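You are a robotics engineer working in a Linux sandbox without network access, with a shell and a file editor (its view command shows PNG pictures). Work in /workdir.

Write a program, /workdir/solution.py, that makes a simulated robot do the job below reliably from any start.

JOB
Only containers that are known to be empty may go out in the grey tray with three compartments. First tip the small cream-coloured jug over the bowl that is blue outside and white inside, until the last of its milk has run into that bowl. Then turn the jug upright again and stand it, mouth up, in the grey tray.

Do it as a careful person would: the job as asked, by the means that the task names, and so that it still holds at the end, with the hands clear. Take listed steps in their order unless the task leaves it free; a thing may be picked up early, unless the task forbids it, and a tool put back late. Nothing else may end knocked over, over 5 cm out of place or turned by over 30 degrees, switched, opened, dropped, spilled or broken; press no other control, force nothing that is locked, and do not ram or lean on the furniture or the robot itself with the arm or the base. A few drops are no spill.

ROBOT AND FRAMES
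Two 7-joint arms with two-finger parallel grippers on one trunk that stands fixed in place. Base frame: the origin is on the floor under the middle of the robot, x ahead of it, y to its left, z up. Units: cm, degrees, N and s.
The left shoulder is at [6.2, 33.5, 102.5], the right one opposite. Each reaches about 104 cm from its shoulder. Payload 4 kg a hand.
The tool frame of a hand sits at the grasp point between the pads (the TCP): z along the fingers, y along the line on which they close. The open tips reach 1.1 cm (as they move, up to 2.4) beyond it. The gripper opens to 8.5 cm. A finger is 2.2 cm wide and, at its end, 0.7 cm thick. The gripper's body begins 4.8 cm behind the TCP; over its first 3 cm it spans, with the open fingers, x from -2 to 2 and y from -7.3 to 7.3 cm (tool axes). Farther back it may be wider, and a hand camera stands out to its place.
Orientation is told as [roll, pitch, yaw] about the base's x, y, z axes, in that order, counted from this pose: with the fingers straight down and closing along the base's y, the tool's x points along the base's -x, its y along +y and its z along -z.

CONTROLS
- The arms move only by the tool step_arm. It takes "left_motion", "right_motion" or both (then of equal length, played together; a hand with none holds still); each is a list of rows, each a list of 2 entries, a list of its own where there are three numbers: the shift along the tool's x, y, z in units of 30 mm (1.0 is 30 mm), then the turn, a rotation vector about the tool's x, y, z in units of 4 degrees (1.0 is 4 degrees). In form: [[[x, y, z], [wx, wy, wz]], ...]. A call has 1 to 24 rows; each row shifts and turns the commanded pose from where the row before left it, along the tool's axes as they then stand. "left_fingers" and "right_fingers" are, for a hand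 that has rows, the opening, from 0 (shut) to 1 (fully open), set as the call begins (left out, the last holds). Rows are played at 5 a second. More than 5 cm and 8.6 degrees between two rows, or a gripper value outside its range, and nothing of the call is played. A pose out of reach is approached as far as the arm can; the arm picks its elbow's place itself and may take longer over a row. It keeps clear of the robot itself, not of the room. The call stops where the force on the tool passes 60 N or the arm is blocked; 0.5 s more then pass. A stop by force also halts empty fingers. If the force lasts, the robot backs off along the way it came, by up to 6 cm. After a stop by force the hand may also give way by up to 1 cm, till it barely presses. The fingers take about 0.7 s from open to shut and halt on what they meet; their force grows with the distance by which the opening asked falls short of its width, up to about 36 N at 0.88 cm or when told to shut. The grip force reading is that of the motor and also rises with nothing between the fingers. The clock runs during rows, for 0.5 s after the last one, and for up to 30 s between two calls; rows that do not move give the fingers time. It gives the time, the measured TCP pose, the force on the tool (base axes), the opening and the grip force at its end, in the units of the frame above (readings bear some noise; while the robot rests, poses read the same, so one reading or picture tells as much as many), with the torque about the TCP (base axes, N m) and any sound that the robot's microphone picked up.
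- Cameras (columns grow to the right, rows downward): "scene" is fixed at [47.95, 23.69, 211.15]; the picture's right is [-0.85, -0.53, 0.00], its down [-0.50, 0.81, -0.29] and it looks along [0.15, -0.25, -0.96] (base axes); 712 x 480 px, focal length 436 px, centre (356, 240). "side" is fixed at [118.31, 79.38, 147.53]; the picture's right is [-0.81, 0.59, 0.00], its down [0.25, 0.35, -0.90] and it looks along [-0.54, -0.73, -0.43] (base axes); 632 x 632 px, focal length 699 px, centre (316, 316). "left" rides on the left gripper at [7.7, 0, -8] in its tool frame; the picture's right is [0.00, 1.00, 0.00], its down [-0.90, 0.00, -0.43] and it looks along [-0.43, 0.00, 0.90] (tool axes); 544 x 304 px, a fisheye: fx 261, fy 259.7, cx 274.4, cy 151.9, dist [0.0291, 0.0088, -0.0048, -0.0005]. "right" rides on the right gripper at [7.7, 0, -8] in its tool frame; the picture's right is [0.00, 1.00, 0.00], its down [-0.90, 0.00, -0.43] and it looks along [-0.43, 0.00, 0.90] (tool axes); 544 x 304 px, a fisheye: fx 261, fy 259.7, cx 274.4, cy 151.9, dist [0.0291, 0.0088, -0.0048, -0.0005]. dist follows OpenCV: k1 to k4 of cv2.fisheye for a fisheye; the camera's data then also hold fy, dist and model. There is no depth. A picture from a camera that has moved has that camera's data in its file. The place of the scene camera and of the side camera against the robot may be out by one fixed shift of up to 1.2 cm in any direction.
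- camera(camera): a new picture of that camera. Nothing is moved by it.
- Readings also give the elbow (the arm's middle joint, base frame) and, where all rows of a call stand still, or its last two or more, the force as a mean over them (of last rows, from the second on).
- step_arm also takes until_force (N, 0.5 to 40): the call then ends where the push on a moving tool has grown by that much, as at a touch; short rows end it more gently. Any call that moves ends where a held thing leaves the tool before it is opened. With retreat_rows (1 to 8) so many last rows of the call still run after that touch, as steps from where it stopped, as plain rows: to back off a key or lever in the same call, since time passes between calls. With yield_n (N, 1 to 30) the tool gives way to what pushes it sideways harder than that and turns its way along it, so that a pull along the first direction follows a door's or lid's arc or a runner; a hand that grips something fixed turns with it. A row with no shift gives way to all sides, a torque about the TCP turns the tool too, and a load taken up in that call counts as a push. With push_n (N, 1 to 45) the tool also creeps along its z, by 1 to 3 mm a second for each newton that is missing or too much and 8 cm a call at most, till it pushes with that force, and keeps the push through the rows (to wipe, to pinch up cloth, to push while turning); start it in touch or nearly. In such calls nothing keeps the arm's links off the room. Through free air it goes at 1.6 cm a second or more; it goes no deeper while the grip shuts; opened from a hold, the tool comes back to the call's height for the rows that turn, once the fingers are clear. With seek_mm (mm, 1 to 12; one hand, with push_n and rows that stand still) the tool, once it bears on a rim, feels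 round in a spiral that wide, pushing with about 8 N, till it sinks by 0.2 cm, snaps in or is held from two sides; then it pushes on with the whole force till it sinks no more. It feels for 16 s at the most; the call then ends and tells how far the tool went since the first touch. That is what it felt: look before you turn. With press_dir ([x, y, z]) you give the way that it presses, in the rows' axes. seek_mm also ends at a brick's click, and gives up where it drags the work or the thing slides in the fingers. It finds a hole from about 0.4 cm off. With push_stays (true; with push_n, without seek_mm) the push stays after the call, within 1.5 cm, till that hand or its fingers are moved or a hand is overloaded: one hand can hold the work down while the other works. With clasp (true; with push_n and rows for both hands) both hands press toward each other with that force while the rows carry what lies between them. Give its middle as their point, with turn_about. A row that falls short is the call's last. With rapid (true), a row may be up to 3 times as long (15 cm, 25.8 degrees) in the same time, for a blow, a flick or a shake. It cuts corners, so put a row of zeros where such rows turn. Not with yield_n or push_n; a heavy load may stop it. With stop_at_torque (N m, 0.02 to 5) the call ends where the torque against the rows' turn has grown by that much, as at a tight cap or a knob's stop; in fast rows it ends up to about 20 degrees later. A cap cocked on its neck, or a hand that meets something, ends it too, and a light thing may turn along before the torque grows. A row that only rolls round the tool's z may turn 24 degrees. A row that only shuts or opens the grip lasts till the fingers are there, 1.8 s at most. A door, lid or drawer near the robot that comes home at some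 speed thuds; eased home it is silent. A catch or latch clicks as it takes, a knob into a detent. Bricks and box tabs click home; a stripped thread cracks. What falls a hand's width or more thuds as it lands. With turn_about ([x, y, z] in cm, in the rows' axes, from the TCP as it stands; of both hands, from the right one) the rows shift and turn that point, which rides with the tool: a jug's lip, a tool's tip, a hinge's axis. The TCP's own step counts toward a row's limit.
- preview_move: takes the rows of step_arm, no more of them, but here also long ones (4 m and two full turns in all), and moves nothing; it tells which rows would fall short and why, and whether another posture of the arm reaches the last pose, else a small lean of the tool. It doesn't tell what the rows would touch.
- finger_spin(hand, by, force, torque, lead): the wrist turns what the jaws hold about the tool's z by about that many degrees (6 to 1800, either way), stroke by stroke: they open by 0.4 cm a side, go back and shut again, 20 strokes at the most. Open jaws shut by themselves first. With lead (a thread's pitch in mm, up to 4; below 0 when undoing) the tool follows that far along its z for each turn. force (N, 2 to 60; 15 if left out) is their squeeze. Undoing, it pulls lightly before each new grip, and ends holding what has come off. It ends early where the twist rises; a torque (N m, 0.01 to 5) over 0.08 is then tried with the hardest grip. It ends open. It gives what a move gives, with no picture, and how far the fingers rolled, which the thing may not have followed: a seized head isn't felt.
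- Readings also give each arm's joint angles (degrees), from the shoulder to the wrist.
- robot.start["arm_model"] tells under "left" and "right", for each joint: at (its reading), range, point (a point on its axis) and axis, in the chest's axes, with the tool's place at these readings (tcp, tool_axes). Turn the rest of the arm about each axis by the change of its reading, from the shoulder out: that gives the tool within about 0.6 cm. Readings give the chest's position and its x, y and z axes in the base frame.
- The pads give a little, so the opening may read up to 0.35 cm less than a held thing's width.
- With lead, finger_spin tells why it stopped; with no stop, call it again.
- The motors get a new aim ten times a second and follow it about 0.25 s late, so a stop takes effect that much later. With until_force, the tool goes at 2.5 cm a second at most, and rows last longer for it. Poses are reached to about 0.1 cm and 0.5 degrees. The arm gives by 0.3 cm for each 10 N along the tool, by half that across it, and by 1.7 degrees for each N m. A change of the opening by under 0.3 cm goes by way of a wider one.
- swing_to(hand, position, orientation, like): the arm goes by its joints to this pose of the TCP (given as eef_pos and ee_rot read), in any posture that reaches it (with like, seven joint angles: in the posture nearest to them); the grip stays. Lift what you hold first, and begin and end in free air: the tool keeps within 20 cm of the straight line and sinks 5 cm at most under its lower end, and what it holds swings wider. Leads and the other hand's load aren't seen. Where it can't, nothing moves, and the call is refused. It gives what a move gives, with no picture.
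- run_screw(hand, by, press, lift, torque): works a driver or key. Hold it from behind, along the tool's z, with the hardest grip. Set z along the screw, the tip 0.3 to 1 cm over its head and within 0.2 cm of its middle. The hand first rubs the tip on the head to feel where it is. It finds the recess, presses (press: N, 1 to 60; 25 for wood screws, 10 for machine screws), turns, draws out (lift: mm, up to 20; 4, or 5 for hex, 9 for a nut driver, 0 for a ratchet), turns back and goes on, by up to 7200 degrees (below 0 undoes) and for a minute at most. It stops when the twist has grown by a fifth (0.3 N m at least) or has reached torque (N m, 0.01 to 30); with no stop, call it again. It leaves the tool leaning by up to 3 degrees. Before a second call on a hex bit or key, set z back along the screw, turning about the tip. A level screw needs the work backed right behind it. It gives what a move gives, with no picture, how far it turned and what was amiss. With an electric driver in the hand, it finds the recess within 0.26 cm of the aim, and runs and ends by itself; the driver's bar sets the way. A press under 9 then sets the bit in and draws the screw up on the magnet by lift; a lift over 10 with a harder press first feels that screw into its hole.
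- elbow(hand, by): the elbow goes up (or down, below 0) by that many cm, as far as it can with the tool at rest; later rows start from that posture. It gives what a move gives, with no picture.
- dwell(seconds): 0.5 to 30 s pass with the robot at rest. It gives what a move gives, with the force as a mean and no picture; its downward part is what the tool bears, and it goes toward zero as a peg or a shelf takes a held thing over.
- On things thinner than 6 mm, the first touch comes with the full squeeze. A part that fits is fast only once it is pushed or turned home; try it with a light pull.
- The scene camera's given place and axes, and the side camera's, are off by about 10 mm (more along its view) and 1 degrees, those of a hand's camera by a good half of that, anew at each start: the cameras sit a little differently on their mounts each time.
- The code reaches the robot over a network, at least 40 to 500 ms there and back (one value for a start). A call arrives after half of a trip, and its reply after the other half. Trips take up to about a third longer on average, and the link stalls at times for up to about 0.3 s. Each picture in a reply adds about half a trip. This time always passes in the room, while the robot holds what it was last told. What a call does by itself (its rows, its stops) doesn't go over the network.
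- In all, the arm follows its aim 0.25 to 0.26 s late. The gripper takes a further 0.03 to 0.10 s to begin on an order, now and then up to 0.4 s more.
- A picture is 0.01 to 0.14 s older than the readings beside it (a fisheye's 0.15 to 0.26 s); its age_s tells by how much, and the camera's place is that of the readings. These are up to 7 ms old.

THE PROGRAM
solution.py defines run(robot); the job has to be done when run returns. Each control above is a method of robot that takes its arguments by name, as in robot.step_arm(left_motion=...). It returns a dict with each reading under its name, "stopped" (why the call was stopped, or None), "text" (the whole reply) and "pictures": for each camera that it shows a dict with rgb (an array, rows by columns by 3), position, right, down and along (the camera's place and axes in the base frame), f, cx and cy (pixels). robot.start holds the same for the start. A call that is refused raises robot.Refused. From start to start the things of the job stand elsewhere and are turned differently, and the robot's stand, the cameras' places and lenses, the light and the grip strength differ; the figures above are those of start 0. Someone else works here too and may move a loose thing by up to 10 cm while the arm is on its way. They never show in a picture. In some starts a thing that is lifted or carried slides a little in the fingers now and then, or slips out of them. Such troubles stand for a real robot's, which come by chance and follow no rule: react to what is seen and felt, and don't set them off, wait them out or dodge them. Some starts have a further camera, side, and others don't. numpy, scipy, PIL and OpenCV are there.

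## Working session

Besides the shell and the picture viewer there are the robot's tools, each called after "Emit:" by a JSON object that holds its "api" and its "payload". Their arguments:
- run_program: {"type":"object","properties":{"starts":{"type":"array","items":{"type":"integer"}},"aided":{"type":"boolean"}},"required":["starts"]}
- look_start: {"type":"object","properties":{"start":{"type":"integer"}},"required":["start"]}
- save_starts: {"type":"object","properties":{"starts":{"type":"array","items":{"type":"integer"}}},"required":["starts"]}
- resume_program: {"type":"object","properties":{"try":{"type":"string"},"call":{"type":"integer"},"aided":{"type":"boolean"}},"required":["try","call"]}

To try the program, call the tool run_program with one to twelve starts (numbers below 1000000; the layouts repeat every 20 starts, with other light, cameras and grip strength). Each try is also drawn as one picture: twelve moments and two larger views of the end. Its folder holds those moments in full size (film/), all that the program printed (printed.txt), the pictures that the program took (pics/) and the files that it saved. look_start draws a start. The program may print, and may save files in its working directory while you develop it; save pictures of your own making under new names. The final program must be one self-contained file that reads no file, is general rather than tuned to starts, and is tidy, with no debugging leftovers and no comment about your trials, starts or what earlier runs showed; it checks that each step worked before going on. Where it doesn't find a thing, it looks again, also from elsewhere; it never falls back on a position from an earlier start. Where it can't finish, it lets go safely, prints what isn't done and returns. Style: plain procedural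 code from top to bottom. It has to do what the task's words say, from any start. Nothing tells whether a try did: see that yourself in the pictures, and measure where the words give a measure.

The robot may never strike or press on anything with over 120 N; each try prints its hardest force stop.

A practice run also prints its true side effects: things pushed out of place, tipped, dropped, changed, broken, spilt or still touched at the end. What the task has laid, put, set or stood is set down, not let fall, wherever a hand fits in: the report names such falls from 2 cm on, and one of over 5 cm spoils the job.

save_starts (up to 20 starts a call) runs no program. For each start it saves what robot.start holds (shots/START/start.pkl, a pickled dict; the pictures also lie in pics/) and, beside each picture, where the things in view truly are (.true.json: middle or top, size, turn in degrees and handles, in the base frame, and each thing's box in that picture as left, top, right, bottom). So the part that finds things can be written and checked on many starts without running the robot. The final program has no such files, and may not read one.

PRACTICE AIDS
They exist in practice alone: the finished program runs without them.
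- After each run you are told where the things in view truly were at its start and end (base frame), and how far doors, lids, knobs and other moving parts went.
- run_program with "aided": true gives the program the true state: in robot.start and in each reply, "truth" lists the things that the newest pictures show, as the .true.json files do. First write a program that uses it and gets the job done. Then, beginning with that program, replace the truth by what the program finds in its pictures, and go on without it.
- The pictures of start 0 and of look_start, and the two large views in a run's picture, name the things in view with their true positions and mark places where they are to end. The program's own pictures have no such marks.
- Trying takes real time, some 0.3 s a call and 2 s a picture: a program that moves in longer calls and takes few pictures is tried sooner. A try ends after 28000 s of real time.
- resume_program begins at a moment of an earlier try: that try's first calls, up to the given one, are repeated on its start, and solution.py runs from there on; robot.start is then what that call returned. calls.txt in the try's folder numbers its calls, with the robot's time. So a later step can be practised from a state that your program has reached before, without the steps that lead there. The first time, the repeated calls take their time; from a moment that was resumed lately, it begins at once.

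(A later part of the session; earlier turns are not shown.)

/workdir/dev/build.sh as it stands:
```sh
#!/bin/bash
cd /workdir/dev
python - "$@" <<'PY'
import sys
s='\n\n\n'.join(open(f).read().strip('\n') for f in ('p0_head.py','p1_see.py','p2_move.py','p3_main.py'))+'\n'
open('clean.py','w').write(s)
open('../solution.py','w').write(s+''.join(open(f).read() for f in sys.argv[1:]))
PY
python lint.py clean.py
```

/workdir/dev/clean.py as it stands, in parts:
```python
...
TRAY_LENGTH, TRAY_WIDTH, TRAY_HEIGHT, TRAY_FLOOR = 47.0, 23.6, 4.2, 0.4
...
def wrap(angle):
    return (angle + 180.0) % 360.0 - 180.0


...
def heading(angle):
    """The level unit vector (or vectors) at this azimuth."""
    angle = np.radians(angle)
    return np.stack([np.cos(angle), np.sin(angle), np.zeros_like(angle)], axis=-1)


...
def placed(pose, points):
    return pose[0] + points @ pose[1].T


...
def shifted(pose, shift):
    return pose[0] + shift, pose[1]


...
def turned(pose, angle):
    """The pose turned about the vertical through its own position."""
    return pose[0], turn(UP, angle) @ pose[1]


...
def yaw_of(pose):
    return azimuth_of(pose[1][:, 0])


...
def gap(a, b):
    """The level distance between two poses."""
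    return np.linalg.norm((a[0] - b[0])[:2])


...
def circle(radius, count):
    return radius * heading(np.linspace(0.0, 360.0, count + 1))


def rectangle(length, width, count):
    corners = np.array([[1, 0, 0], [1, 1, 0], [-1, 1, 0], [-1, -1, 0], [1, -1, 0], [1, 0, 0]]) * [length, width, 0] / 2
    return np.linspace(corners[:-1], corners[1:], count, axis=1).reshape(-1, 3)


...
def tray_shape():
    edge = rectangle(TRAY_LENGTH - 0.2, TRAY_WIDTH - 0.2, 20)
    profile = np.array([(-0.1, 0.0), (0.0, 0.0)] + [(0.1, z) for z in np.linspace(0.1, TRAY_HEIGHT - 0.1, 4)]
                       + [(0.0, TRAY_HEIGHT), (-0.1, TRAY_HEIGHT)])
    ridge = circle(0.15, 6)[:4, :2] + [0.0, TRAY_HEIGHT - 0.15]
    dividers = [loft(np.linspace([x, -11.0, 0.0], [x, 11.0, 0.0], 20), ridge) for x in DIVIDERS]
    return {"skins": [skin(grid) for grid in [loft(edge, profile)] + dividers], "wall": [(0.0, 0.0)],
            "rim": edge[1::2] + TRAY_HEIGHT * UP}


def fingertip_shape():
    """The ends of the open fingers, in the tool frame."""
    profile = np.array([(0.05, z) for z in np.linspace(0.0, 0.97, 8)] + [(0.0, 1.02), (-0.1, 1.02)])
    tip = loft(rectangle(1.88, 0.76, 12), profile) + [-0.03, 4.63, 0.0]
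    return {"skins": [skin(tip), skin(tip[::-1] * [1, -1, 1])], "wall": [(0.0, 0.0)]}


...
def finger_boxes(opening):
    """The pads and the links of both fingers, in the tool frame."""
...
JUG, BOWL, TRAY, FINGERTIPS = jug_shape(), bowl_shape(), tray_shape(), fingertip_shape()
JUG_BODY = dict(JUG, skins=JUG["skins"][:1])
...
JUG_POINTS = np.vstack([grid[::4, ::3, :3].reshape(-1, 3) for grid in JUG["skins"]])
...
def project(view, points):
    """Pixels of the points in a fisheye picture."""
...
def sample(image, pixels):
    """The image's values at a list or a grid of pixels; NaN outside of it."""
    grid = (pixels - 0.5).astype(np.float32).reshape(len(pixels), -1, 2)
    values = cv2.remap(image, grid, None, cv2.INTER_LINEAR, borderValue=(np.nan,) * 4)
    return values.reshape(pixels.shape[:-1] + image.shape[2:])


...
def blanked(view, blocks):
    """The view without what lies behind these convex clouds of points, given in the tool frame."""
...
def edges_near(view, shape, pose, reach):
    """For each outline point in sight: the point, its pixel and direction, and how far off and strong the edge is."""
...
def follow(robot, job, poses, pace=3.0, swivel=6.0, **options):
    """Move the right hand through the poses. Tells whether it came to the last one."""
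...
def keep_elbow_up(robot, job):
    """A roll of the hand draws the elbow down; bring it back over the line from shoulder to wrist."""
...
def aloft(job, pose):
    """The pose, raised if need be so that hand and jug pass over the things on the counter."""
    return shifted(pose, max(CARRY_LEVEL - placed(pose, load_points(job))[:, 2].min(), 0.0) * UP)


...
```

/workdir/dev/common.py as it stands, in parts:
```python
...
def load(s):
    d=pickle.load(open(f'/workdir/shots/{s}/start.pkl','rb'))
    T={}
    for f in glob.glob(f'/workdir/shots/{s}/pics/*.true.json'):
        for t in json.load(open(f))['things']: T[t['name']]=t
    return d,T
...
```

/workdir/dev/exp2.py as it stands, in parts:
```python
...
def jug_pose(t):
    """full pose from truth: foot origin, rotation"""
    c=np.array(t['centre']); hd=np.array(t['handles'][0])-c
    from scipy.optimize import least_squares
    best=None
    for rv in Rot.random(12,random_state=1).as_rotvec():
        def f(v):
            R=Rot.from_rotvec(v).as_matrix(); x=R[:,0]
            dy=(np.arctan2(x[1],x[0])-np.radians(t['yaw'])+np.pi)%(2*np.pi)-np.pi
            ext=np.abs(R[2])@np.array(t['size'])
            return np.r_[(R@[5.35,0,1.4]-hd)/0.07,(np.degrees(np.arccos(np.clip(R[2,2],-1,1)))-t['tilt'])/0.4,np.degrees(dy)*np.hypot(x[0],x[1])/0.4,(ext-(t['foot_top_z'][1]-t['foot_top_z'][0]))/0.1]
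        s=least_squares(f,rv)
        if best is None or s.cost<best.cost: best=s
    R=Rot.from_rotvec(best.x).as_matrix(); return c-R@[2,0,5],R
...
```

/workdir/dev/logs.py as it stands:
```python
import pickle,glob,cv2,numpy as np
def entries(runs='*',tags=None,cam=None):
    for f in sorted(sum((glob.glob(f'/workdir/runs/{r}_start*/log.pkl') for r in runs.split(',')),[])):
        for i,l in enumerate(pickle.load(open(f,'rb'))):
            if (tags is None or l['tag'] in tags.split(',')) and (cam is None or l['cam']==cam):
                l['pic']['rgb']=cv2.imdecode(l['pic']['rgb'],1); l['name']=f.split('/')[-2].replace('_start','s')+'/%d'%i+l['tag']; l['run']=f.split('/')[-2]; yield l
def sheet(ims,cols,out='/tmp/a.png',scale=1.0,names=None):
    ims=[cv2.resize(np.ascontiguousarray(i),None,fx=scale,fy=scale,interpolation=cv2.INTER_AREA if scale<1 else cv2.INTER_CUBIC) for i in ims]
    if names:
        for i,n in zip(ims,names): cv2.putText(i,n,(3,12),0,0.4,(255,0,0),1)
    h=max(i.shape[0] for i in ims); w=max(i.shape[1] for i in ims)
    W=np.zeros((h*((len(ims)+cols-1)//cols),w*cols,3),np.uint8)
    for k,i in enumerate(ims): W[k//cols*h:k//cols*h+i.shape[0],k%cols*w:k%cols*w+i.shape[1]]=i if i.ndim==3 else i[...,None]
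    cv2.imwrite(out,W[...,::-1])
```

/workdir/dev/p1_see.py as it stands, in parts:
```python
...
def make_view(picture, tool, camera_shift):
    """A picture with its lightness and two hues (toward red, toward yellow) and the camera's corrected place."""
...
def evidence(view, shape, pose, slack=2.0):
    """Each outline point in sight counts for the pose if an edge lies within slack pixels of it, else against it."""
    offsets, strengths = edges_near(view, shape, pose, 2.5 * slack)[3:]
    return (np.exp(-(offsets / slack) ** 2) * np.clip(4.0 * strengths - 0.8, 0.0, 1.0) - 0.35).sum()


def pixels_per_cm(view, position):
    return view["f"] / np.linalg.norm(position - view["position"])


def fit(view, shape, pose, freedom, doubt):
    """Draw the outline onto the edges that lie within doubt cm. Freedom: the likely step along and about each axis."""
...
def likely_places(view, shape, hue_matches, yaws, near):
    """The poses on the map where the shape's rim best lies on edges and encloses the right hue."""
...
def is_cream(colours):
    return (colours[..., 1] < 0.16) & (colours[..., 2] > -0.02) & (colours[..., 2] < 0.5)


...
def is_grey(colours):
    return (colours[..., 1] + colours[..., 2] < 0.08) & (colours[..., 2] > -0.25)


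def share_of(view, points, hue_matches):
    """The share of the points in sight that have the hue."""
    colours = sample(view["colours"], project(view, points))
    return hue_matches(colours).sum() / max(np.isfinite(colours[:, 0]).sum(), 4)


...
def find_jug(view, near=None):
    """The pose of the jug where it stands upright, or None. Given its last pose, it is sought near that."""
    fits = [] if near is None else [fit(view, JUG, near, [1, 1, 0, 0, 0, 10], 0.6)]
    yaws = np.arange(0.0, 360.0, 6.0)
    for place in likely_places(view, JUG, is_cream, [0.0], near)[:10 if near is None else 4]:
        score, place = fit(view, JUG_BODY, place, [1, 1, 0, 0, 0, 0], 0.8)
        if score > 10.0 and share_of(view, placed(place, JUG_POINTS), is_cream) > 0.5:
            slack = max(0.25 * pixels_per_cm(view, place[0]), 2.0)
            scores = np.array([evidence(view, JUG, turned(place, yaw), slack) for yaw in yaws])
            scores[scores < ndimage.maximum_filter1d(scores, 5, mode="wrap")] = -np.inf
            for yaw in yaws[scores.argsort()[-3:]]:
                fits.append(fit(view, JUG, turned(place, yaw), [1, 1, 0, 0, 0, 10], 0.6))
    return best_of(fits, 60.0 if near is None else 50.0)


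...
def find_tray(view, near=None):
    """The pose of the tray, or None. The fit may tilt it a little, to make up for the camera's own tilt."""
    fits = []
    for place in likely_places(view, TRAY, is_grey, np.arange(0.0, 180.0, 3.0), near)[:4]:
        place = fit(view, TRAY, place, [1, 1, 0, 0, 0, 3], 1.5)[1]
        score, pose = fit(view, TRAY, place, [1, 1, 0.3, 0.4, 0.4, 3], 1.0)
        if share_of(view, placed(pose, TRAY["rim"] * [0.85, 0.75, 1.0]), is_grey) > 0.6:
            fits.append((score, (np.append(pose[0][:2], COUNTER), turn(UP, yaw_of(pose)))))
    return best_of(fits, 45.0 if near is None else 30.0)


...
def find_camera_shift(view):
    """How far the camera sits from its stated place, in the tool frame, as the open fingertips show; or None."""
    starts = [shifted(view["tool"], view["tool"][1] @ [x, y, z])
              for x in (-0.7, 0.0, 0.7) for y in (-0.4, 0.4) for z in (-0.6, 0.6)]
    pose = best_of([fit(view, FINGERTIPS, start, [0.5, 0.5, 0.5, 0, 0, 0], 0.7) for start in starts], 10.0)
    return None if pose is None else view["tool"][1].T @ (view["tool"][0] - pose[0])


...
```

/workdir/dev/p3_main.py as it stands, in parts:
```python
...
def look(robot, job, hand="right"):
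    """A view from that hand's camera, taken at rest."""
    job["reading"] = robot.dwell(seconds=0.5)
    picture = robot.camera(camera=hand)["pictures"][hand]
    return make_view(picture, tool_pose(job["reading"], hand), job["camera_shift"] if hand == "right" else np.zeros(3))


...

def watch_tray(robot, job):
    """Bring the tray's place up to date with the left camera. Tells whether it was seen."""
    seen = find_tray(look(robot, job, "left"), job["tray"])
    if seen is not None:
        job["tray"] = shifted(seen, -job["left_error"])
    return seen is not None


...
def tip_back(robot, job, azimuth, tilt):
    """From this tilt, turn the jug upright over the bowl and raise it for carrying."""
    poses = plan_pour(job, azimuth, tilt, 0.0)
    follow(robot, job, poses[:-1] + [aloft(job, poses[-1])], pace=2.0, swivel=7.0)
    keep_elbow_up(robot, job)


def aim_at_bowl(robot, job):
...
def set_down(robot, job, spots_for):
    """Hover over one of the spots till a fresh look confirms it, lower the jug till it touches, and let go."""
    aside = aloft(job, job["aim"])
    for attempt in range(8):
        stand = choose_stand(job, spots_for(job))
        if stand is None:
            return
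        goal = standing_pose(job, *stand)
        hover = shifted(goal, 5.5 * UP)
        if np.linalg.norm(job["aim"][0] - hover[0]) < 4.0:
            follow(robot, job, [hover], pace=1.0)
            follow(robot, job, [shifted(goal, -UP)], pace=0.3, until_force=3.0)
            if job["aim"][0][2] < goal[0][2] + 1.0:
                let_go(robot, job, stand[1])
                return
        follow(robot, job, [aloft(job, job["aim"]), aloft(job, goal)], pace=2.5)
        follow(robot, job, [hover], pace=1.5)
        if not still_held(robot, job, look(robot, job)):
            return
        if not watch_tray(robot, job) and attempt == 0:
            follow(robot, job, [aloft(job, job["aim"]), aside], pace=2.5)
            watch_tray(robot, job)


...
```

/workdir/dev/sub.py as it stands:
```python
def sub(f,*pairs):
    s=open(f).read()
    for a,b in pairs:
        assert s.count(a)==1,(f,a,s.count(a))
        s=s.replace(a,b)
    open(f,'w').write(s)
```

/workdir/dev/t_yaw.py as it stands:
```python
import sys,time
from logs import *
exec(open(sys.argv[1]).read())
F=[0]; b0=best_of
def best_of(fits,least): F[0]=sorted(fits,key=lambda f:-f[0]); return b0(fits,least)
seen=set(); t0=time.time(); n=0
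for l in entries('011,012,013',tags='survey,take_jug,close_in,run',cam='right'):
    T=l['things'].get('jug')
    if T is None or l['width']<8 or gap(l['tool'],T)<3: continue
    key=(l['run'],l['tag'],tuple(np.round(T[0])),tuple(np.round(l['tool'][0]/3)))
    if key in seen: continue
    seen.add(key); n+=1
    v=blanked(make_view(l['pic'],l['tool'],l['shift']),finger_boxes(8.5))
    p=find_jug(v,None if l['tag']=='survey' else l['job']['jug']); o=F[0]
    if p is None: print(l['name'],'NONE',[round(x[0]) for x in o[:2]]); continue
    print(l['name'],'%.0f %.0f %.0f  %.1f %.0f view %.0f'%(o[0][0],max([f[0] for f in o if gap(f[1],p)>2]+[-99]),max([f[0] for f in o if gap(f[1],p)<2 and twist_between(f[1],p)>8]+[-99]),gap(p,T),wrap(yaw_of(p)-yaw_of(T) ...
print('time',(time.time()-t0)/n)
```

View /tmp/a.png

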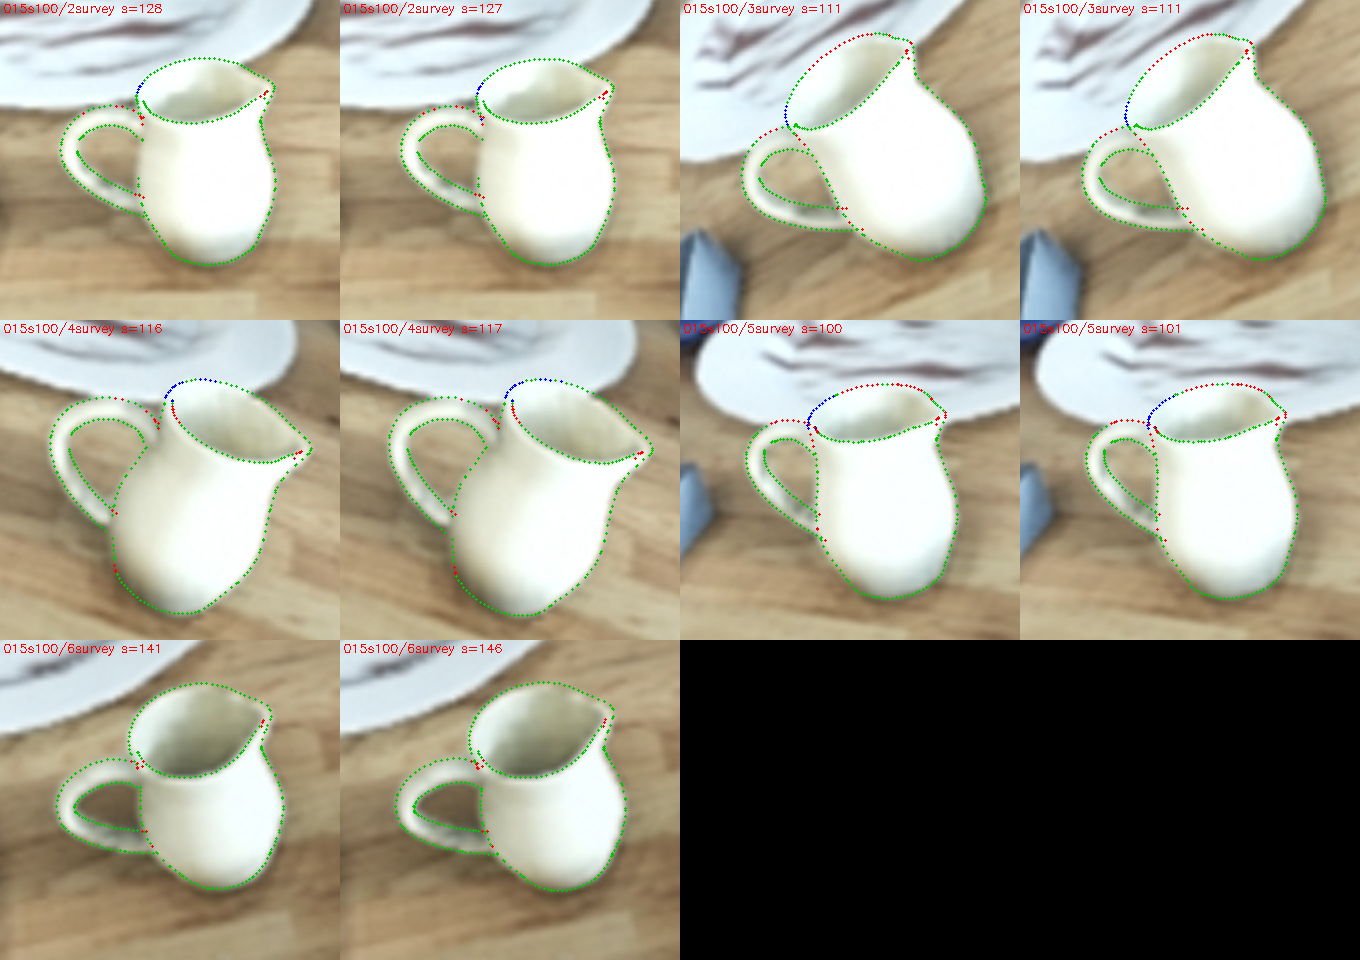

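```bash
cd /workdir/dev; python - <<'E'
from sub import sub
sub('p1_see.py',
 ('''    yaws = np.arange(0.0, 360.0, 6.0)
    for place in likely_places(view, JUG, is_cream, [0.0], near)[:10 if near is None else 4]:
        score, place = fit(view, JUG_BODY, place, [1, 1, 0, 0, 0, 0], 0.8)
        if score > 10.0 and share_of(view, placed(place, JUG_POINTS), is_cream) > 0.5:
            slack = max(0.25 * pixels_per_cm(view, place[0]), 2.0)
            scores = np.array([evidence(view, JUG, turned(place, yaw), slack) for yaw in yaws])
            scores[scores < ndimage.maximum_filter1d(scores, 5, mode="wrap")] = -np.inf
            for yaw in yaws[scores.argsort()[-3:]]:
                fits.append(fit(view, JUG, turned(place, yaw), [1, 1, 0, 0, 0, 10], 0.6))
''','''    places = likely_places(view, JUG, is_cream, [0.0], near)[:60 if near is None else 10]
    bodies = [fit(view, JUG_BODY, place, [1, 1, 0, 0, 0, 0], 0.8) for place in places
              if share_of(view, placed(place, JUG_POINTS), is_cream) > 0.5]
    yaws = np.arange(0.0, 360.0, 6.0)
    for _, place in sorted(bodies, key=lambda found: -found[0])[:3 if near is None else 2]:
        slack = max(0.25 * pixels_per_cm(view, place[0]), 2.0)
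        scores = np.array([evidence(view, JUG, turned(place, yaw), slack) for yaw in yaws])
        scores[scores < ndimage.maximum_filter1d(scores, 5, mode="wrap")] = -np.inf
        fits += [fit(view, JUG, turned(place, yaw), [1, 1, 0, 0, 0, 10], 0.6) for yaw in yaws[scores.argsort()[-3:]]]
'''),
 ('''    starts = [shifted(view["tool"], view["tool"][1] @ [x, y, z])
              for x in (-0.7, 0.0, 0.7) for y in (-0.4, 0.4) for z in (-0.6, 0.6)]
''','''    steps = np.linspace(-1.5, 1.5, 6)
    starts = [shifted(view["tool"], view["tool"][1] @ [x, y, z]) for x in steps for y in steps for z in (-0.8, 0.8)]
'''))
s=open('logs.py').read()
s=s.replace("""        for i,l in enumerate(pickle.load(open(f,'rb'))):
""","""        L=pickle.load(open(f,'rb')); touched=False
        for i,l in enumerate(L):
            touched=touched or (i>0 and L[i-1]['tag']=='close_in' and l['tag']!='close_in')
            if not l['things']:
                l['things']=layout(int(f.split('_start')[1].split('/')[0]))
                if touched: del l['things']['jug']
""")
s+='''
import json,functools
@functools.lru_cache(None)
def _lay(s):
    T={}
    for f in glob.glob(f'/workdir/shots/{s}/pics/*.true.json'):
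        for t in json.load(open(f))['things']: T[t['name']]=t
    out={}
    for k,n in (('jug','milk jug'),('bowl','clean cereal bowl'),('tray','cutlery tray')):
        a=np.radians(T[n]['yaw']); R=np.array([[np.cos(a),-np.sin(a),0],[np.sin(a),np.cos(a),0],[0,0,1]])
        out[k]=(np.array(T[n]['centre'][:2]+[91.])-(2*R[:,0] if k=='jug' else 0),R)
    return out
def layout(s): return dict(_lay(s%20))
'''
open('logs.py','w').write(s)
E
bash build.sh shadow.py
cat > t_cal.py <<'E'
from logs import *
import time
exec(open('clean.py').read())
np.set_printoptions(precision=2,suppress=True,linewidth=200)
F=[0]; b0=best_of
def best_of(fits,least): F[0]=sorted(fits,key=lambda f:-f[0]); return b0(fits,least)
rng=np.random.default_rng(0); t0=time.time(); n=0
for l in entries('014,015',tags='calibrate_camera'):
    v=make_view(l['pic'],l['tool'],np.zeros(3)); s=find_camera_shift(v); sc=F[0][0][0]; errs=[]
    for k in range(2):
        total=rng.uniform(-1.7,1.7,3); v=make_view(l['pic'],l['tool'],s-total); e=find_camera_shift(v); errs.append((round(float(np.linalg.norm(e-total)),2),total) if np.linalg.norm(e-total)>0.15 else 'ok'); n+=1.5
    if errs!=['ok','ok'] or '117' in l['name'] or sc<35: print(l['name'],s,round(sc),errs)
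print((time.time()-t0)/n)
E
sed -i "s/entries('011,012,013',tags/entries(sys.argv[2],tags/" t_yaw.py
(python t_cal.py > /tmp/c.txt & python t_yaw.py clean.py 011,012,013,014,015 > /tmp/n.txt; wait); cat /tmp/c.txt; awk '{ if ($2-$4<12 || $6>5 || $6<-5|| $2<75 || $2-$3<35 || NF<8 || $5>1.2) print}' /tmp/n.txt; wc -l /tmp/n.txt
```

```text
undefined: [] unused: []
long lines: [] lines 990
015s108/1calibrate_camera [-0.79  0.19  0.94] 34 ['ok', 'ok']
015s113/0calibrate_camera [ 0.02  0.03 -0.77] 31 ['ok', (0.18, array([ 0.24, -1.68,  0.93]))]
015s113/1calibrate_camera [ 0.12 -0.06 -0.58] 30 [(0.19, array([ 1.63,  0.31, -0.61])), 'ok']
015s117/0calibrate_camera [ 0.09 -1.08  0.44] 50 ['ok', 'ok']
015s117/1calibrate_camera [ 0.1  -1.11  0.46] 48 ['ok', 'ok']
015s117/2calibrate_camera [ 0.12 -1.1   0.45] 49 ['ok', 'ok']
015s117/3calibrate_camera [ 0.11 -1.1   0.42] 51 ['ok', 'ok']
2.521454305875869
012s24/28survey 96 30 85  0.7 -3 view -109
012s25/7survey 87 42 81  0.5 -9 view -175
012s32/2survey 90 58 60  0.5 -4 view -85
012s36/22survey 81 29 62  1.6 7 view 73
012s39/24survey 108 51 80  0.6 6 view 58
013s44/7survey 105 62 95  0.7 -2 view -13
013s44/10take_jug 113 22 104  0.3 -0 view -25
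013s45/38survey 83 56 74  0.7 -2 view -110
013s50/30survey 101 54 77  0.4 6 view 66
014s48/2survey 115 53 66  0.5 -6 view -55
014s48/7survey 83 39 72  0.4 -3 view -23
014s48/43survey 96 63 87  0.3 -5 view -106
014s51/23survey 111 30 105  0.8 -4 view -110
014s54/23survey 115 45 95  1.6 -1 view -102
014s57/4survey 62 54 40  42.5 -170 view -72
014s57/11survey 63 54 45  36.5 -139 view -107
014s57/29survey NONE [42, 33]
014s58/11close_in 67 -14 35  0.1 -0 view 45
014s58/30survey NONE [19, 18]
015s117/4survey 129 46 97  1.3 -1 view -104
015s117/7take_jug 124 20 74  1.4 -1 view -94
015s117/8close_in 120 2 70  1.4 0 view -99
time 2.6115180973736747
213 /tmp/n.txt
```

```bash
cd /workdir/dev; cat > t_rank.py <<'E'
import sys
from logs import *
exec(open('clean.py').read())
np.set_printoptions(precision=2,suppress=True,linewidth=200)
def c2(c): return (c[...,1]<0.22)&(c[...,2]>-0.05)&(c[...,2]<0.5)
def g2(c): return (c[...,1]+c[...,2]<0.14)&(c[...,2]>-0.3)
seen=set()
for l in entries('011,012,013,014,015',tags='survey',cam='right'):
    key=(l['run'],tuple(np.round(l['things'].get('jug',[np.zeros(3)])[0])),tuple(np.round(l['tool'][0]/3)))
    if key in seen: continue
    seen.add(key)
    v=blanked(make_view(l['pic'],l['tool'],l['shift']),finger_boxes(8.5))
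    if sys.argv[1]=='jug':
        T=l['things'].get('jug')
        if T is None: continue
        s,q=fit(v,JUG,T,[1,1,0,0,0,10],0.8); out=[]
        for h in(is_cream,c2):
            pl=likely_places(v,JUG,h,[0.0],None); out+= [([i for i,p in enumerate(pl) if gap(p,q)<1.5]+[999])[0],round(float(share_of(v,placed(q,JUG_POINTS),h)),2)]
        if out[0]>3 or out[2]>3 or out[1]<0.8: print(l['name'],round(s),out)
    else:
        T=l['things'].get('tray')
        if T is None: continue
        s,q=fit(v,TRAY,fit(v,TRAY,T,[1,1,0,0,0,3],1.5)[1],[1,1,0.3,0.4,0.4,3],1.0); out=[]
        for h in(is_grey,g2):
            pl=likely_places(v,TRAY,h,np.arange(0.0,180.0,3.0),None); out+= [([i for i,p in enumerate(pl) if gap(p,q)<2.5]+[999])[0],round(float(share_of(v,placed(q,TRAY['rim']*[.85,.75,1]),h)),2)]
        if out[0]>0 or out[2]>0 or out[1]<0.8 or s<60: print(l['name'],round(s),out,'vis %.2f'%np.isfinite(sample(v['colours'],project(v,placed(q,TRAY['rim'])))[:,0]).mean())
E
(python t_rank.py jug > /tmp/o.txt & python t_rank.py tray > /tmp/n.txt; wait); cat /tmp/o.txt; echo; cat /tmp/n.txt
```

```text
011s20/2survey 132 [2, 0.97, 6, 1.0]
011s22/2survey 89 [5, 1.0, 9, 1.0]
012s24/15survey 34 [999, 0.97, 999, 0.99]
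012s24/16survey 30 [999, 0.99, 999, 1.0]
012s24/17survey 35 [999, 0.99, 999, 1.0]
012s24/24survey 35 [999, 0.99, 999, 1.0]
012s32/11survey 68 [999, 0.96, 999, 0.99]
012s32/16survey 52 [999, 0.95, 999, 0.99]
012s32/17survey 44 [999, 0.95, 999, 0.99]
012s32/18survey 54 [999, 0.94, 999, 1.0]
012s32/19survey 57 [999, 0.98, 999, 1.0]
012s36/14survey 38 [999, 0.95, 999, 0.98]
012s39/15survey 49 [999, 0.95, 999, 0.99]
013s42/2survey 106 [1, 0.98, 5, 1.0]
014s51/23survey 117 [2, 0.76, 2, 0.98]
014s57/4survey 119 [14, 0.66, 0, 0.91]
014s57/9survey 131 [1, 0.78, 1, 0.94]
014s57/11survey 121 [16, 0.65, 3, 0.93]
014s57/29survey 57 [999, 1.0, 999, 1.0]
014s58/30survey 24 [999, 0.91, 999, 1.0]
014s64/2survey 120 [2, 0.96, 4, 0.99]
015s100/2survey 128 [15, 1.0, 19, 1.0]
015s100/3survey 110 [22, 1.0, 26, 1.0]
015s100/4survey 115 [11, 1.0, 15, 1.0]

012s24/15survey 51 [0, 1.0, 0, 1.0] vis 0.98
012s24/16survey 25 [999, 1.0, 999, 1.0] vis 0.46
012s24/17survey 48 [0, 0.8, 0, 0.9] vis 1.00
012s24/24survey 49 [0, 0.78, 0, 0.88] vis 1.00
012s32/11survey 32 [5, 0.62, 3, 1.0] vis 0.96
012s32/16survey 18 [7, 0.56, 999, 0.85] vis 0.94
012s32/17survey 23 [999, 1.0, 999, 1.0] vis 0.32
012s32/18survey 38 [3, 0.5, 2, 0.62] vis 0.88
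012s32/19survey 45 [0, 0.88, 0, 0.98] vis 0.94
012s32/23survey 81 [1, 0.96, 1, 1.0] vis 1.00
012s39/15survey 46 [1, 1.0, 1, 1.0] vis 0.96
013s50/30survey 52 [1, 0.84, 0, 0.94] vis 1.00
014s57/3survey 33 [999, 1.0, 999, 1.0] vis 0.48
014s57/10survey 33 [999, 1.0, 999, 1.0] vis 0.48
014s57/29survey 33 [999, 0.74, 999, 0.87] vis 0.48
014s58/2survey 58 [0, 1.0, 0, 1.0] vis 1.00
014s58/7survey 54 [0, 1.0, 0, 1.0] vis 1.00
014s58/30survey 32 [999, 0.96, 999, 1.0] vis 0.48
014s64/7survey 52 [0, 1.0, 0, 1.0] vis 1.00
014s64/23survey 78 [1, 0.86, 1, 0.96] vis 1.00
015s100/3survey 31 [999, 1.0, 999, 1.0] vis 0.48
015s100/6survey 48 [0, 1.0, 0, 1.0] vis 0.54
015s103/14survey 82 [1, 1.0, 0, 1.0] vis 1.00
015s105/16survey 79 [1, 0.9, 1, 0.92] vis 1.00
015s106/2survey 51 [0, 1.0, 0, 1.0] vis 1.00
015s106/14survey 56 [0, 0.98, 0, 0.98] vis 1.00
015s108/14survey 72 [0, 0.66, 0, 0.76] vis 1.00
015s108/15survey 26 [999, 0.36, 999, 0.41] vis 0.46
015s110/14survey 57 [0, 1.0, 0, 1.0] vis 1.00
015s117/16survey 78 [1, 0.96, 1, 1.0] vis 1.00
```

```bash
cd /workdir/dev; python - <<'E'
from sub import sub
sub('p1_see.py',
 ('(colours[..., 1] < 0.16) & (colours[..., 2] > -0.02)','(colours[..., 1] < 0.22) & (colours[..., 2] > -0.05)'),
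 ('(colours[..., 1] + colours[..., 2] < 0.08) & (colours[..., 2] > -0.25)','(colours[..., 1] + colours[..., 2] < 0.14) & (colours[..., 2] > -0.3)'),
 ('60.0 if near is None else 50.0','70.0 if near is None else 50.0'))
E
bash build.sh shadow.py
cat > t_tr.py <<'E'
import sys,time
from logs import *
exec(open(sys.argv[1]).read())
F=[0]; b0=best_of
def best_of(fits,least): F[0]=sorted(fits,key=lambda f:-f[0]); return b0(fits,least)
seen=set()
for l in entries(sys.argv[2]):
    T=l['things'].get('tray')
    if T is None or not (l['cam']=='left' or (l['tag']=='survey' and l['width']>8)): continue
    key=(l['run'],l['cam'],l['tag'] if l['tag']=='set_down' else '',l['cam']=='right' and tuple(np.round(l['things'].get('jug',[np.zeros(3)])[0]/20)),tuple(np.round(l['tool'][0]/3)))
    if key in seen: continue
    seen.add(key)
    v=make_view(l['pic'],l['tool'],l['shift'] if l['cam']=='right' else np.zeros(3))
    if l['cam']=='right': v=blanked(v,finger_boxes(8.5))
    vis=np.isfinite(sample(v['colours'],project(v,placed(T,TRAY['rim'])))[:,0]).mean()
    p=find_tray(v,None if l['cam']=='right' else T); o=F[0]
    print(l['name'],l['cam'],'vis %.2f'%vis,'got %.0f %.0f %s'%(o[0][0] if o else -99,max([f[0] for f in o if gap(f[1],o[0][1])>4]+[-99]),'NONE' if p is None else '%.1f %.1f'%(gap(p,T),wrap(2*(yaw_of(p)-yaw_of(T)))/2)))
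E
(python t_tr.py clean.py 011,012,013,014,015 > /tmp/o.txt & python t_yaw.py clean.py 011,012,013,014,015 > /tmp/n.txt; wait); wc -l /tmp/o.txt; awk '$8=="NONE" || $8>1.4 || $6<60 || $6-$7<15' /tmp/o.txt;  awk '{ if ($6>7 || $6<-7|| $2<80 || $2-$3<30 || NF<8 || $5>1.7) print}' /tmp/n.txt; echo; grep survey /tmp/n.txt | sort -k3 -n -r | head -5
```

```text
undefined: [] unused: []
long lines: [] lines 990
Still running in the background as job /tmp/bash_jobs.1000/dbbebfae1e9f (pid 5191).
```

```bash
cat /tmp/bash_jobs.1000/dbbebfae1e9f/stdout /tmp/bash_jobs.1000/dbbebfae1e9f/stderr
```

```text
undefined: [] unused: []
long lines: [] lines 990
158 /tmp/o.txt
011s22/14survey right vis 1.00 got 59 26 0.8 -1.4
011s38/20survey right vis 1.00 got 56 -99 0.4 0.5
012s24/21set_down left vis 1.00 got 39 -99 1.0 0.2
012s24/28survey right vis 1.00 got 56 -99 0.2 0.5
012s25/3run left vis 1.00 got 75 46 1.6 0.1
012s32/15set_down left vis 1.00 got 43 20 0.7 -0.5
012s39/19set_down left vis 1.00 got 41 -99 0.8 -0.2
013s46/20set_down left vis 1.00 got 30 29 4.6 1.3
013s50/2survey right vis 1.00 got 59 -99 0.8 0.8
013s50/30survey right vis 1.00 got 52 -99 0.9 0.5
013s59/20set_down left vis 1.00 got 51 25 0.1 0.3
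014s48/43survey right vis 1.00 got 58 -99 0.6 -0.3
014s51/19set_down left vis 1.00 got 38 24 0.5 0.2
014s54/19set_down left vis 1.00 got 44 20 0.4 -0.2
014s57/3survey right vis 0.48 got 21 8 NONE
014s57/10survey right vis 0.48 got 20 12 NONE
014s57/24set_down left vis 1.00 got 48 -99 0.6 -0.2
014s57/29survey right vis 0.48 got 18 9 NONE
014s58/2survey right vis 1.00 got 56 -99 0.4 0.3
014s58/25set_down left vis 1.00 got 56 41 0.8 0.1
014s58/29survey right vis 1.00 got 44 -99 NONE
014s58/30survey right vis 0.48 got 13 -99 NONE
014s64/19set_down left vis 1.00 got 57 35 1.1 -0.3
014s65/25set_down left vis 1.00 got 52 35 0.8 -0.3
015s100/3survey right vis 0.48 got 10 9 NONE
015s100/6survey right vis 0.54 got 47 26 0.4 0.0
015s100/18survey right vis 1.00 got 58 -99 0.6 -0.1
015s101/3run left vis 1.00 got 75 -99 1.7 0.4
015s101/12set_down left vis 1.00 got 48 22 1.4 0.4
015s103/12set_down left vis 1.00 got 55 36 1.4 -0.5
015s105/3run left vis 1.00 got 76 47 1.7 -0.2
015s105/12set_down left vis 1.00 got 58 36 1.7 -0.3
015s106/2survey right vis 1.00 got 50 -99 0.5 0.3
015s106/12set_down left vis 1.00 got 51 37 0.8 0.6
015s106/14survey right vis 1.00 got 55 -99 0.5 0.1
015s108/14survey right vis 1.00 got 36 25 NONE
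015s108/15survey right vis 0.46 got 21 1 NONE
015s109/12set_down left vis 1.00 got 38 -99 0.4 -0.1
015s110/3run left vis 1.00 got 71 -99 1.8 0.1
015s110/12set_down left vis 1.00 got 64 -99 1.8 -0.2
015s110/14survey right vis 1.00 got 58 -99 0.9 0.1
012s25/7survey 87 49 81  0.5 -9 view -175
014s57/29survey NONE [45, 44]
014s58/11close_in 67 -4 35  0.1 -0 view 45
014s58/30survey NONE [27, 26]
time 3.075370211646242

014s65/29survey 126 64 92  0.3 2 view 80
014s65/2survey 136 63 86  0.2 -0 view -134
014s57/11survey 121 63 74  0.5 -0 view -107
014s48/43survey 96 63 87  0.3 -5 view -106
014s47/19survey 124 63 95  0.4 -3 view -109
```

```bash
cd /workdir/dev; cat > t_pre.py <<'E'
import re
from logs import *
exec(open('clean.py').read())
np.set_printoptions(precision=2,suppress=True,linewidth=200)
ims=[];names=[]
for l in entries('013,014,015'):
    if l['name'] in ('013s46/20set_down','014s58/29survey','015s108/14survey','015s106/2survey','013s50/30survey','015s109/12set_down','014s51/19set_down'):
        T=l['things']['tray']; v=make_view(l['pic'],l['tool'],l['shift'] if l['cam']=='right' else np.zeros(3))
        pl=likely_places(v,TRAY,is_grey,np.arange(0.0,180.0,3.0),None if l['cam']=='right' else T)[:4]
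        def two(p): return fit(v,TRAY,fit(v,TRAY,p,[1,1,0,0,0,3],1.5)[1],[1,1,0.3,0.4,0.4,3],1.0)
        f=[two(p) for p in pl]; print(l['name'],[(round(float(gap(p,T)),1),round(s),round(float(gap(q,T)),1)) for p,(s,q) in zip(pl,f)],'from truth',round(two(T)[0]))
        s,q=max(f,key=lambda x:x[0])
        g=[fit(v,TRAY,shifted(q,d),[1,1,0.3,0.4,0.4,3],1.0) for d in 1.2*heading(np.arange(0.,360,45))]; print('   jitter',[round(x[0]) for x in g])
        g2=[fit(v,TRAY,shifted(q,d),[1,1,0.3,0.4,0.4,3],0.5) for d in 1.0*heading(np.arange(0.,360,45))]; print('   jitter',[round(x[0]) for x in g2])
        for s,q in ((s,q),max(g+g2,key=lambda x:x[0])):
            im=cv2.resize(l['pic']['rgb'],None,fx=3,fy=3,interpolation=cv2.INTER_CUBIC); im=cv2.copyMakeBorder(im,400,400,400,400,0)
            pts,px,ac,off,st=edges_near(v,TRAY,q,5); px=px*3+400
            for w,o,t in zip(px,off,st): cv2.circle(im,tuple((w).astype(int)),2,(0,200,0) if abs(o)<1.6 and t>0.3 else (255,0,0) if t>0.3 else (0,0,255),-1)
            c=px.mean(0).astype(int); ims.append(im[c[1]-170:c[1]+170,c[0]-340:c[0]+340]); names.append('%s s=%.0f %.1f'%(l['name'],s,gap(q,T)))
sheet(ims[:10],2,names=names[:10],scale=0.85)
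E
python t_pre.py
```

```text
013s46/20set_down [(3.2, 30, 4.6), (10.0, 34, 9.8), (10.1, 19, 9.7), (12.5, 29, 12.6)] from truth 47
   jitter [38, 40, 42, 39, 38, 36, 36, 36]
   jitter [38, 39, 39, 39, 39, 38, 35, 38]
013s50/30survey [(0.7, 51, 0.9), (3.5, 51, 0.8), (4.0, 52, 0.9), (2.5, 42, 2.5)] from truth 52
   jitter [52, 53, 52, 52, 52, 53, 52, 52]
   jitter [51, 52, 52, 53, 53, 52, 52, 51]
014s51/19set_down [(4.5, 24, 6.0), (0.5, 38, 0.5), (9.6, 13, 9.8), (13.0, 19, 12.6)] from truth 20
   jitter [39, 39, 39, 39, 41, 40, 40, 39]
   jitter [40, 40, 40, 39, 39, 40, 40, 39]
014s58/29survey [(0.0, 43, 0.5), (2.0, 43, 0.5), (3.0, 44, 0.6), (3.6, 37, 1.0)] from truth 63
   jitter [44, 43, 43, 44, 44, 44, 44, 43]
   jitter [42, 43, 44, 44, 45, 44, 44, 44]
015s106/2survey [(2.5, 53, 0.5), (1.5, 33, 2.0), (16.2, 22, 16.2), (10.0, 31, 9.7)] from truth 53
   jitter [54, 52, 39, 53, 53, 52, 69, 53]
   jitter [53, 53, 53, 53, 52, 53, 69, 52]
015s108/14survey [(2.1, 35, 1.8), (3.5, 25, 4.5), (3.6, 12, 3.6), (2.7, 35, 3.0)] from truth 72
   jitter [34, 35, 36, 36, 35, 48, 48, 49]
   jitter [35, 36, 36, 35, 35, 35, 47, 35]
015s109/12set_down [(4.0, 23, 3.2), (0.5, 38, 0.4), (12.5, 25, 12.2), (12.9, 25, 12.7)] from truth 18
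   jitter [40, 43, 18, 42, 38, 37, 38, 38]
   jitter [39, 42, 17, 39, 38, 38, 38, 38]
```

View /tmp/a.png

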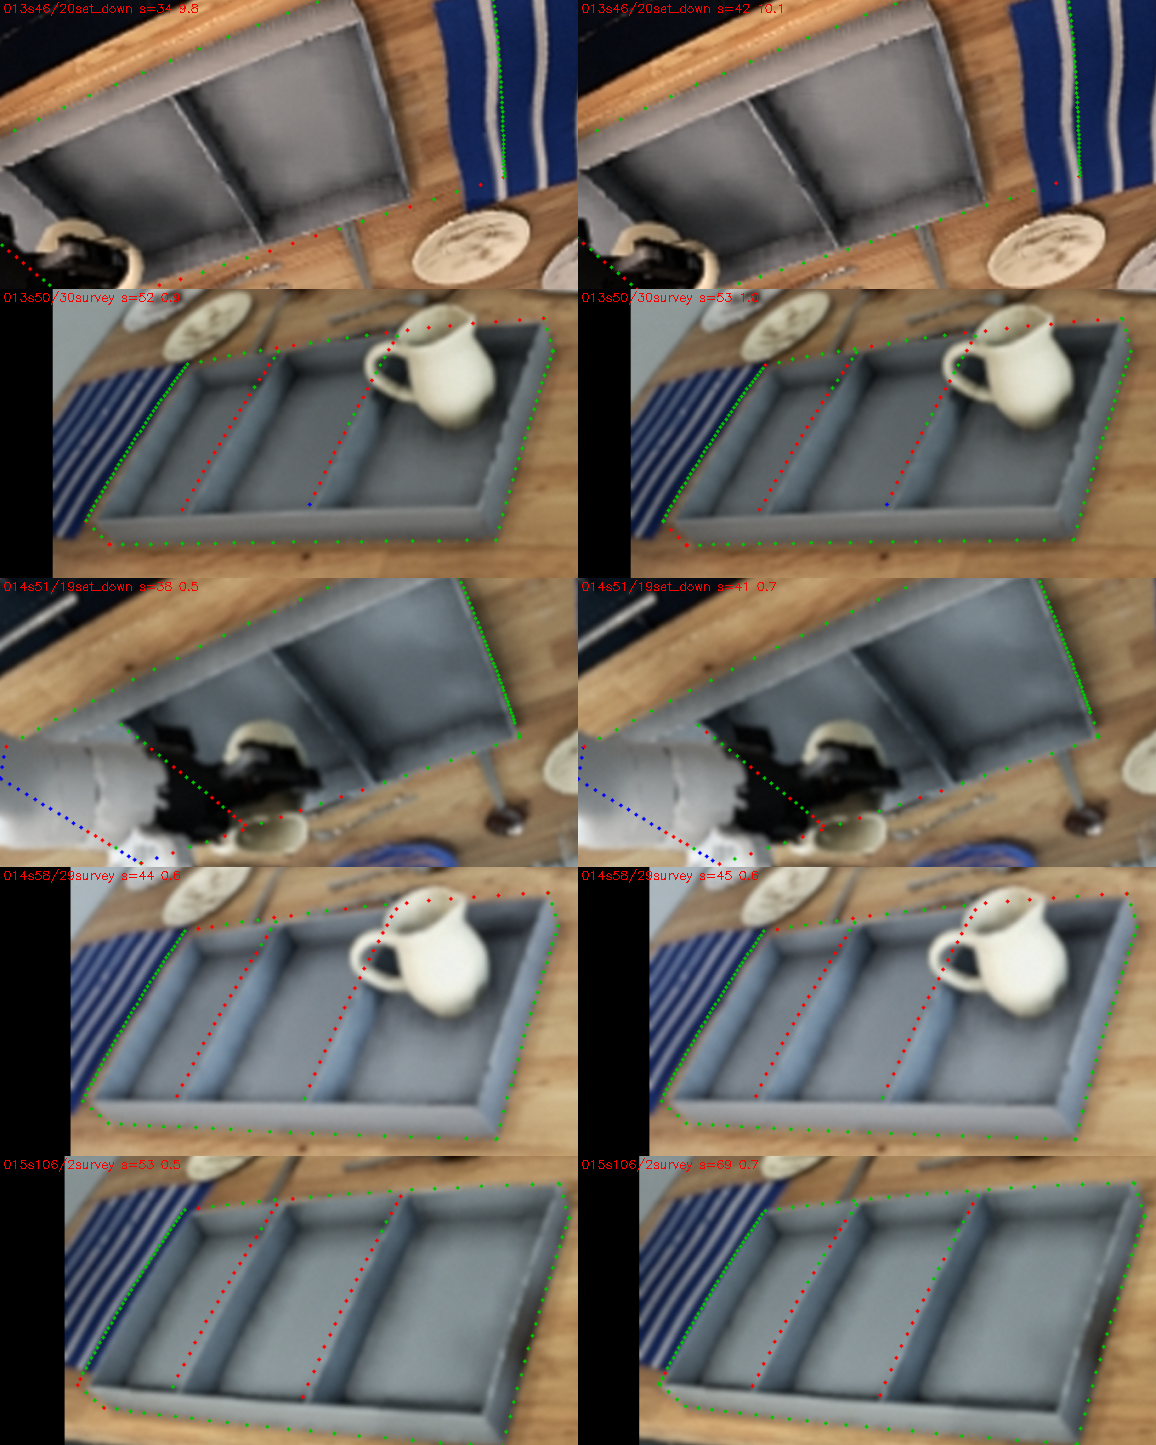

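```bash
cd /workdir/dev; python - <<'E'
from sub import sub
sub('p0_head.py',
 ('''def rectangle(length, width, count):
    corners = np.array([[1, 0, 0], [1, 1, 0], [-1, 1, 0], [-1, -1, 0], [1, -1, 0], [1, 0, 0]]) * [length, width, 0] / 2
    return np.linspace(corners[:-1], corners[1:], count, axis=1).reshape(-1, 3)
''','''def rectangle(length, width, spacing):
    corners = np.array([[1, 0, 0], [1, 1, 0], [-1, 1, 0], [-1, -1, 0], [1, -1, 0], [1, 0, 0]]) * [length, width, 0] / 2
    return np.vstack([np.linspace(a, b, round(np.linalg.norm(b - a) / spacing))
                      for a, b in zip(corners, corners[1:])])
'''),
 ('rectangle(TRAY_LENGTH - 0.2, TRAY_WIDTH - 0.2, 20)','rectangle(TRAY_LENGTH - 0.2, TRAY_WIDTH - 0.2, 1.2)'),
 ('rectangle(1.88, 0.76, 12)','rectangle(1.88, 0.76, 0.09)'))
sub('p1_see.py',
 ('''    for place in likely_places(view, TRAY, is_grey, np.arange(0.0, 180.0, 3.0), near)[:4]:
        place = fit(view, TRAY, place, [1, 1, 0, 0, 0, 3], 1.5)[1]
        score, pose = fit(view, TRAY, place, [1, 1, 0.3, 0.4, 0.4, 3], 1.0)
        if share_of(view, placed(pose, TRAY["rim"] * [0.85, 0.75, 1.0]), is_grey) > 0.6:
''','''    places = likely_places(view, TRAY, is_grey, np.arange(0.0, 180.0, 3.0), near)[:6] + ([] if near is None else [near])
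    for place in places + [fit(view, TRAY, place, [1, 1, 0, 0, 0, 3], 1.5)[1] for place in places]:
        score, pose = fit(view, TRAY, place, [1, 1, 0.3, 0.4, 0.4, 3], 1.0)
        if share_of(view, placed(pose, TRAY["rim"] * [0.85, 0.75, 1.0]), is_grey) > 0.55:
'''))
sub('p3_main.py',
 ('''def watch_tray(robot, job):
    """Bring the tray's place up to date with the left camera. Tells whether it was seen."""
    seen = find_tray(look(robot, job, "left"), job["tray"])
    if seen is not None:
        job["tray"] = shifted(seen, -job["left_error"])
    return seen is not None
''','''def tray_stays(robot, job, in_full_view):
    """Tell whether the left camera shows the tray in its last place. Only a full view can give it a new one."""
    seen = find_tray(look(robot, job, "left"), job["tray"])
    if seen is None:
        return False
    seen = shifted(seen, -job["left_error"])
    stays = gap(seen, job["tray"]) < 1.5 and abs(wrap(2.0 * (yaw_of(seen) - yaw_of(job["tray"])))) < 6.0
    if stays or in_full_view:
        job["tray"] = seen
    return stays
'''),
 ('''    watch_tray(robot, job)
    view = look''','''    tray_stays(robot, job, in_full_view=True)
    view = look'''),
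 ('''    aside = aloft(job, job["aim"])
    for attempt in range(8):''','''    aside, looks_left = aloft(job, job["aim"]), 2
    for _ in range(8):'''),
 ('''        follow(robot, job, [hover], pace=1.5)
''','''        keep_elbow_up(robot, job)
        follow(robot, job, [hover], pace=1.5)
'''),
 ('''        if not watch_tray(robot, job) and attempt == 0:
            follow(robot, job, [aloft(job, job["aim"]), aside], pace=2.5)
            watch_tray(robot, job)
''','''        if looks_left and not tray_stays(robot, job, in_full_view=False):
            follow(robot, job, [aloft(job, job["aim"]), aside], pace=2.5)
            looks_left = 0 if tray_stays(robot, job, in_full_view=True) else looks_left - 1
'''))
E
bash build.sh shadow.py
(timeout 560 python t_tr.py clean.py 011,012,013,014,015 > /tmp/o.txt & sed -i "s/for k in range(2)/for k in range(1)/; s/\['ok','ok'\]/['ok']/" t_cal.py; timeout 560 python t_cal.py > /tmp/c.txt; wait); wc -l /tmp/o.txt; awk '$8=="NONE" || $8>1.8 || $6<55 || $6-$7<15' /tmp/o.txt; cat /tmp/c.txt
```

```text
undefined: [] unused: []
long lines: [] lines 996
158 /tmp/o.txt
011s22/2survey right vis 1.00 got 69 67 0.6 -0.0
011s22/14survey right vis 1.00 got 64 62 0.7 -1.7
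012s24/21set_down left vis 1.00 got 40 31 0.9 0.1
012s25/7survey right vis 1.00 got 85 73 0.5 -0.0
012s32/15set_down left vis 1.00 got 47 22 0.7 -0.4
012s39/19set_down left vis 1.00 got 47 35 0.9 -0.1
013s46/20set_down left vis 1.00 got 58 48 0.6 0.2
014s51/19set_down left vis 1.00 got 43 30 0.5 0.3
014s54/19set_down left vis 1.00 got 52 31 0.4 -0.1
014s57/3survey right vis 0.29 got 29 12 NONE
014s57/10survey right vis 0.29 got 28 12 NONE
014s57/24set_down left vis 1.00 got 54 36 0.6 -0.3
014s57/29survey right vis 0.29 got 28 10 NONE
014s57/30survey right vis 1.00 got 89 78 0.3 -0.2
014s58/30survey right vis 0.29 got 17 1 NONE
014s65/2survey right vis 1.00 got 89 77 0.1 -0.1
015s100/3survey right vis 0.29 got 20 4 NONE
015s108/15survey right vis 0.27 got 26 7 NONE
015s109/12set_down left vis 1.00 got 43 33 0.4 -0.2
015s113/0calibrate_camera [ 0.12  0.02 -0.73] 32 ['ok']
015s117/0calibrate_camera [ 0.09 -1.08  0.43] 46 ['ok']
015s117/1calibrate_camera [ 0.11 -1.11  0.45] 45 ['ok']
015s117/2calibrate_camera [ 0.12 -1.09  0.44] 45 ['ok']
015s117/3calibrate_camera [ 0.11 -1.1   0.42] 44 ['ok']
3.5178981243617953
```

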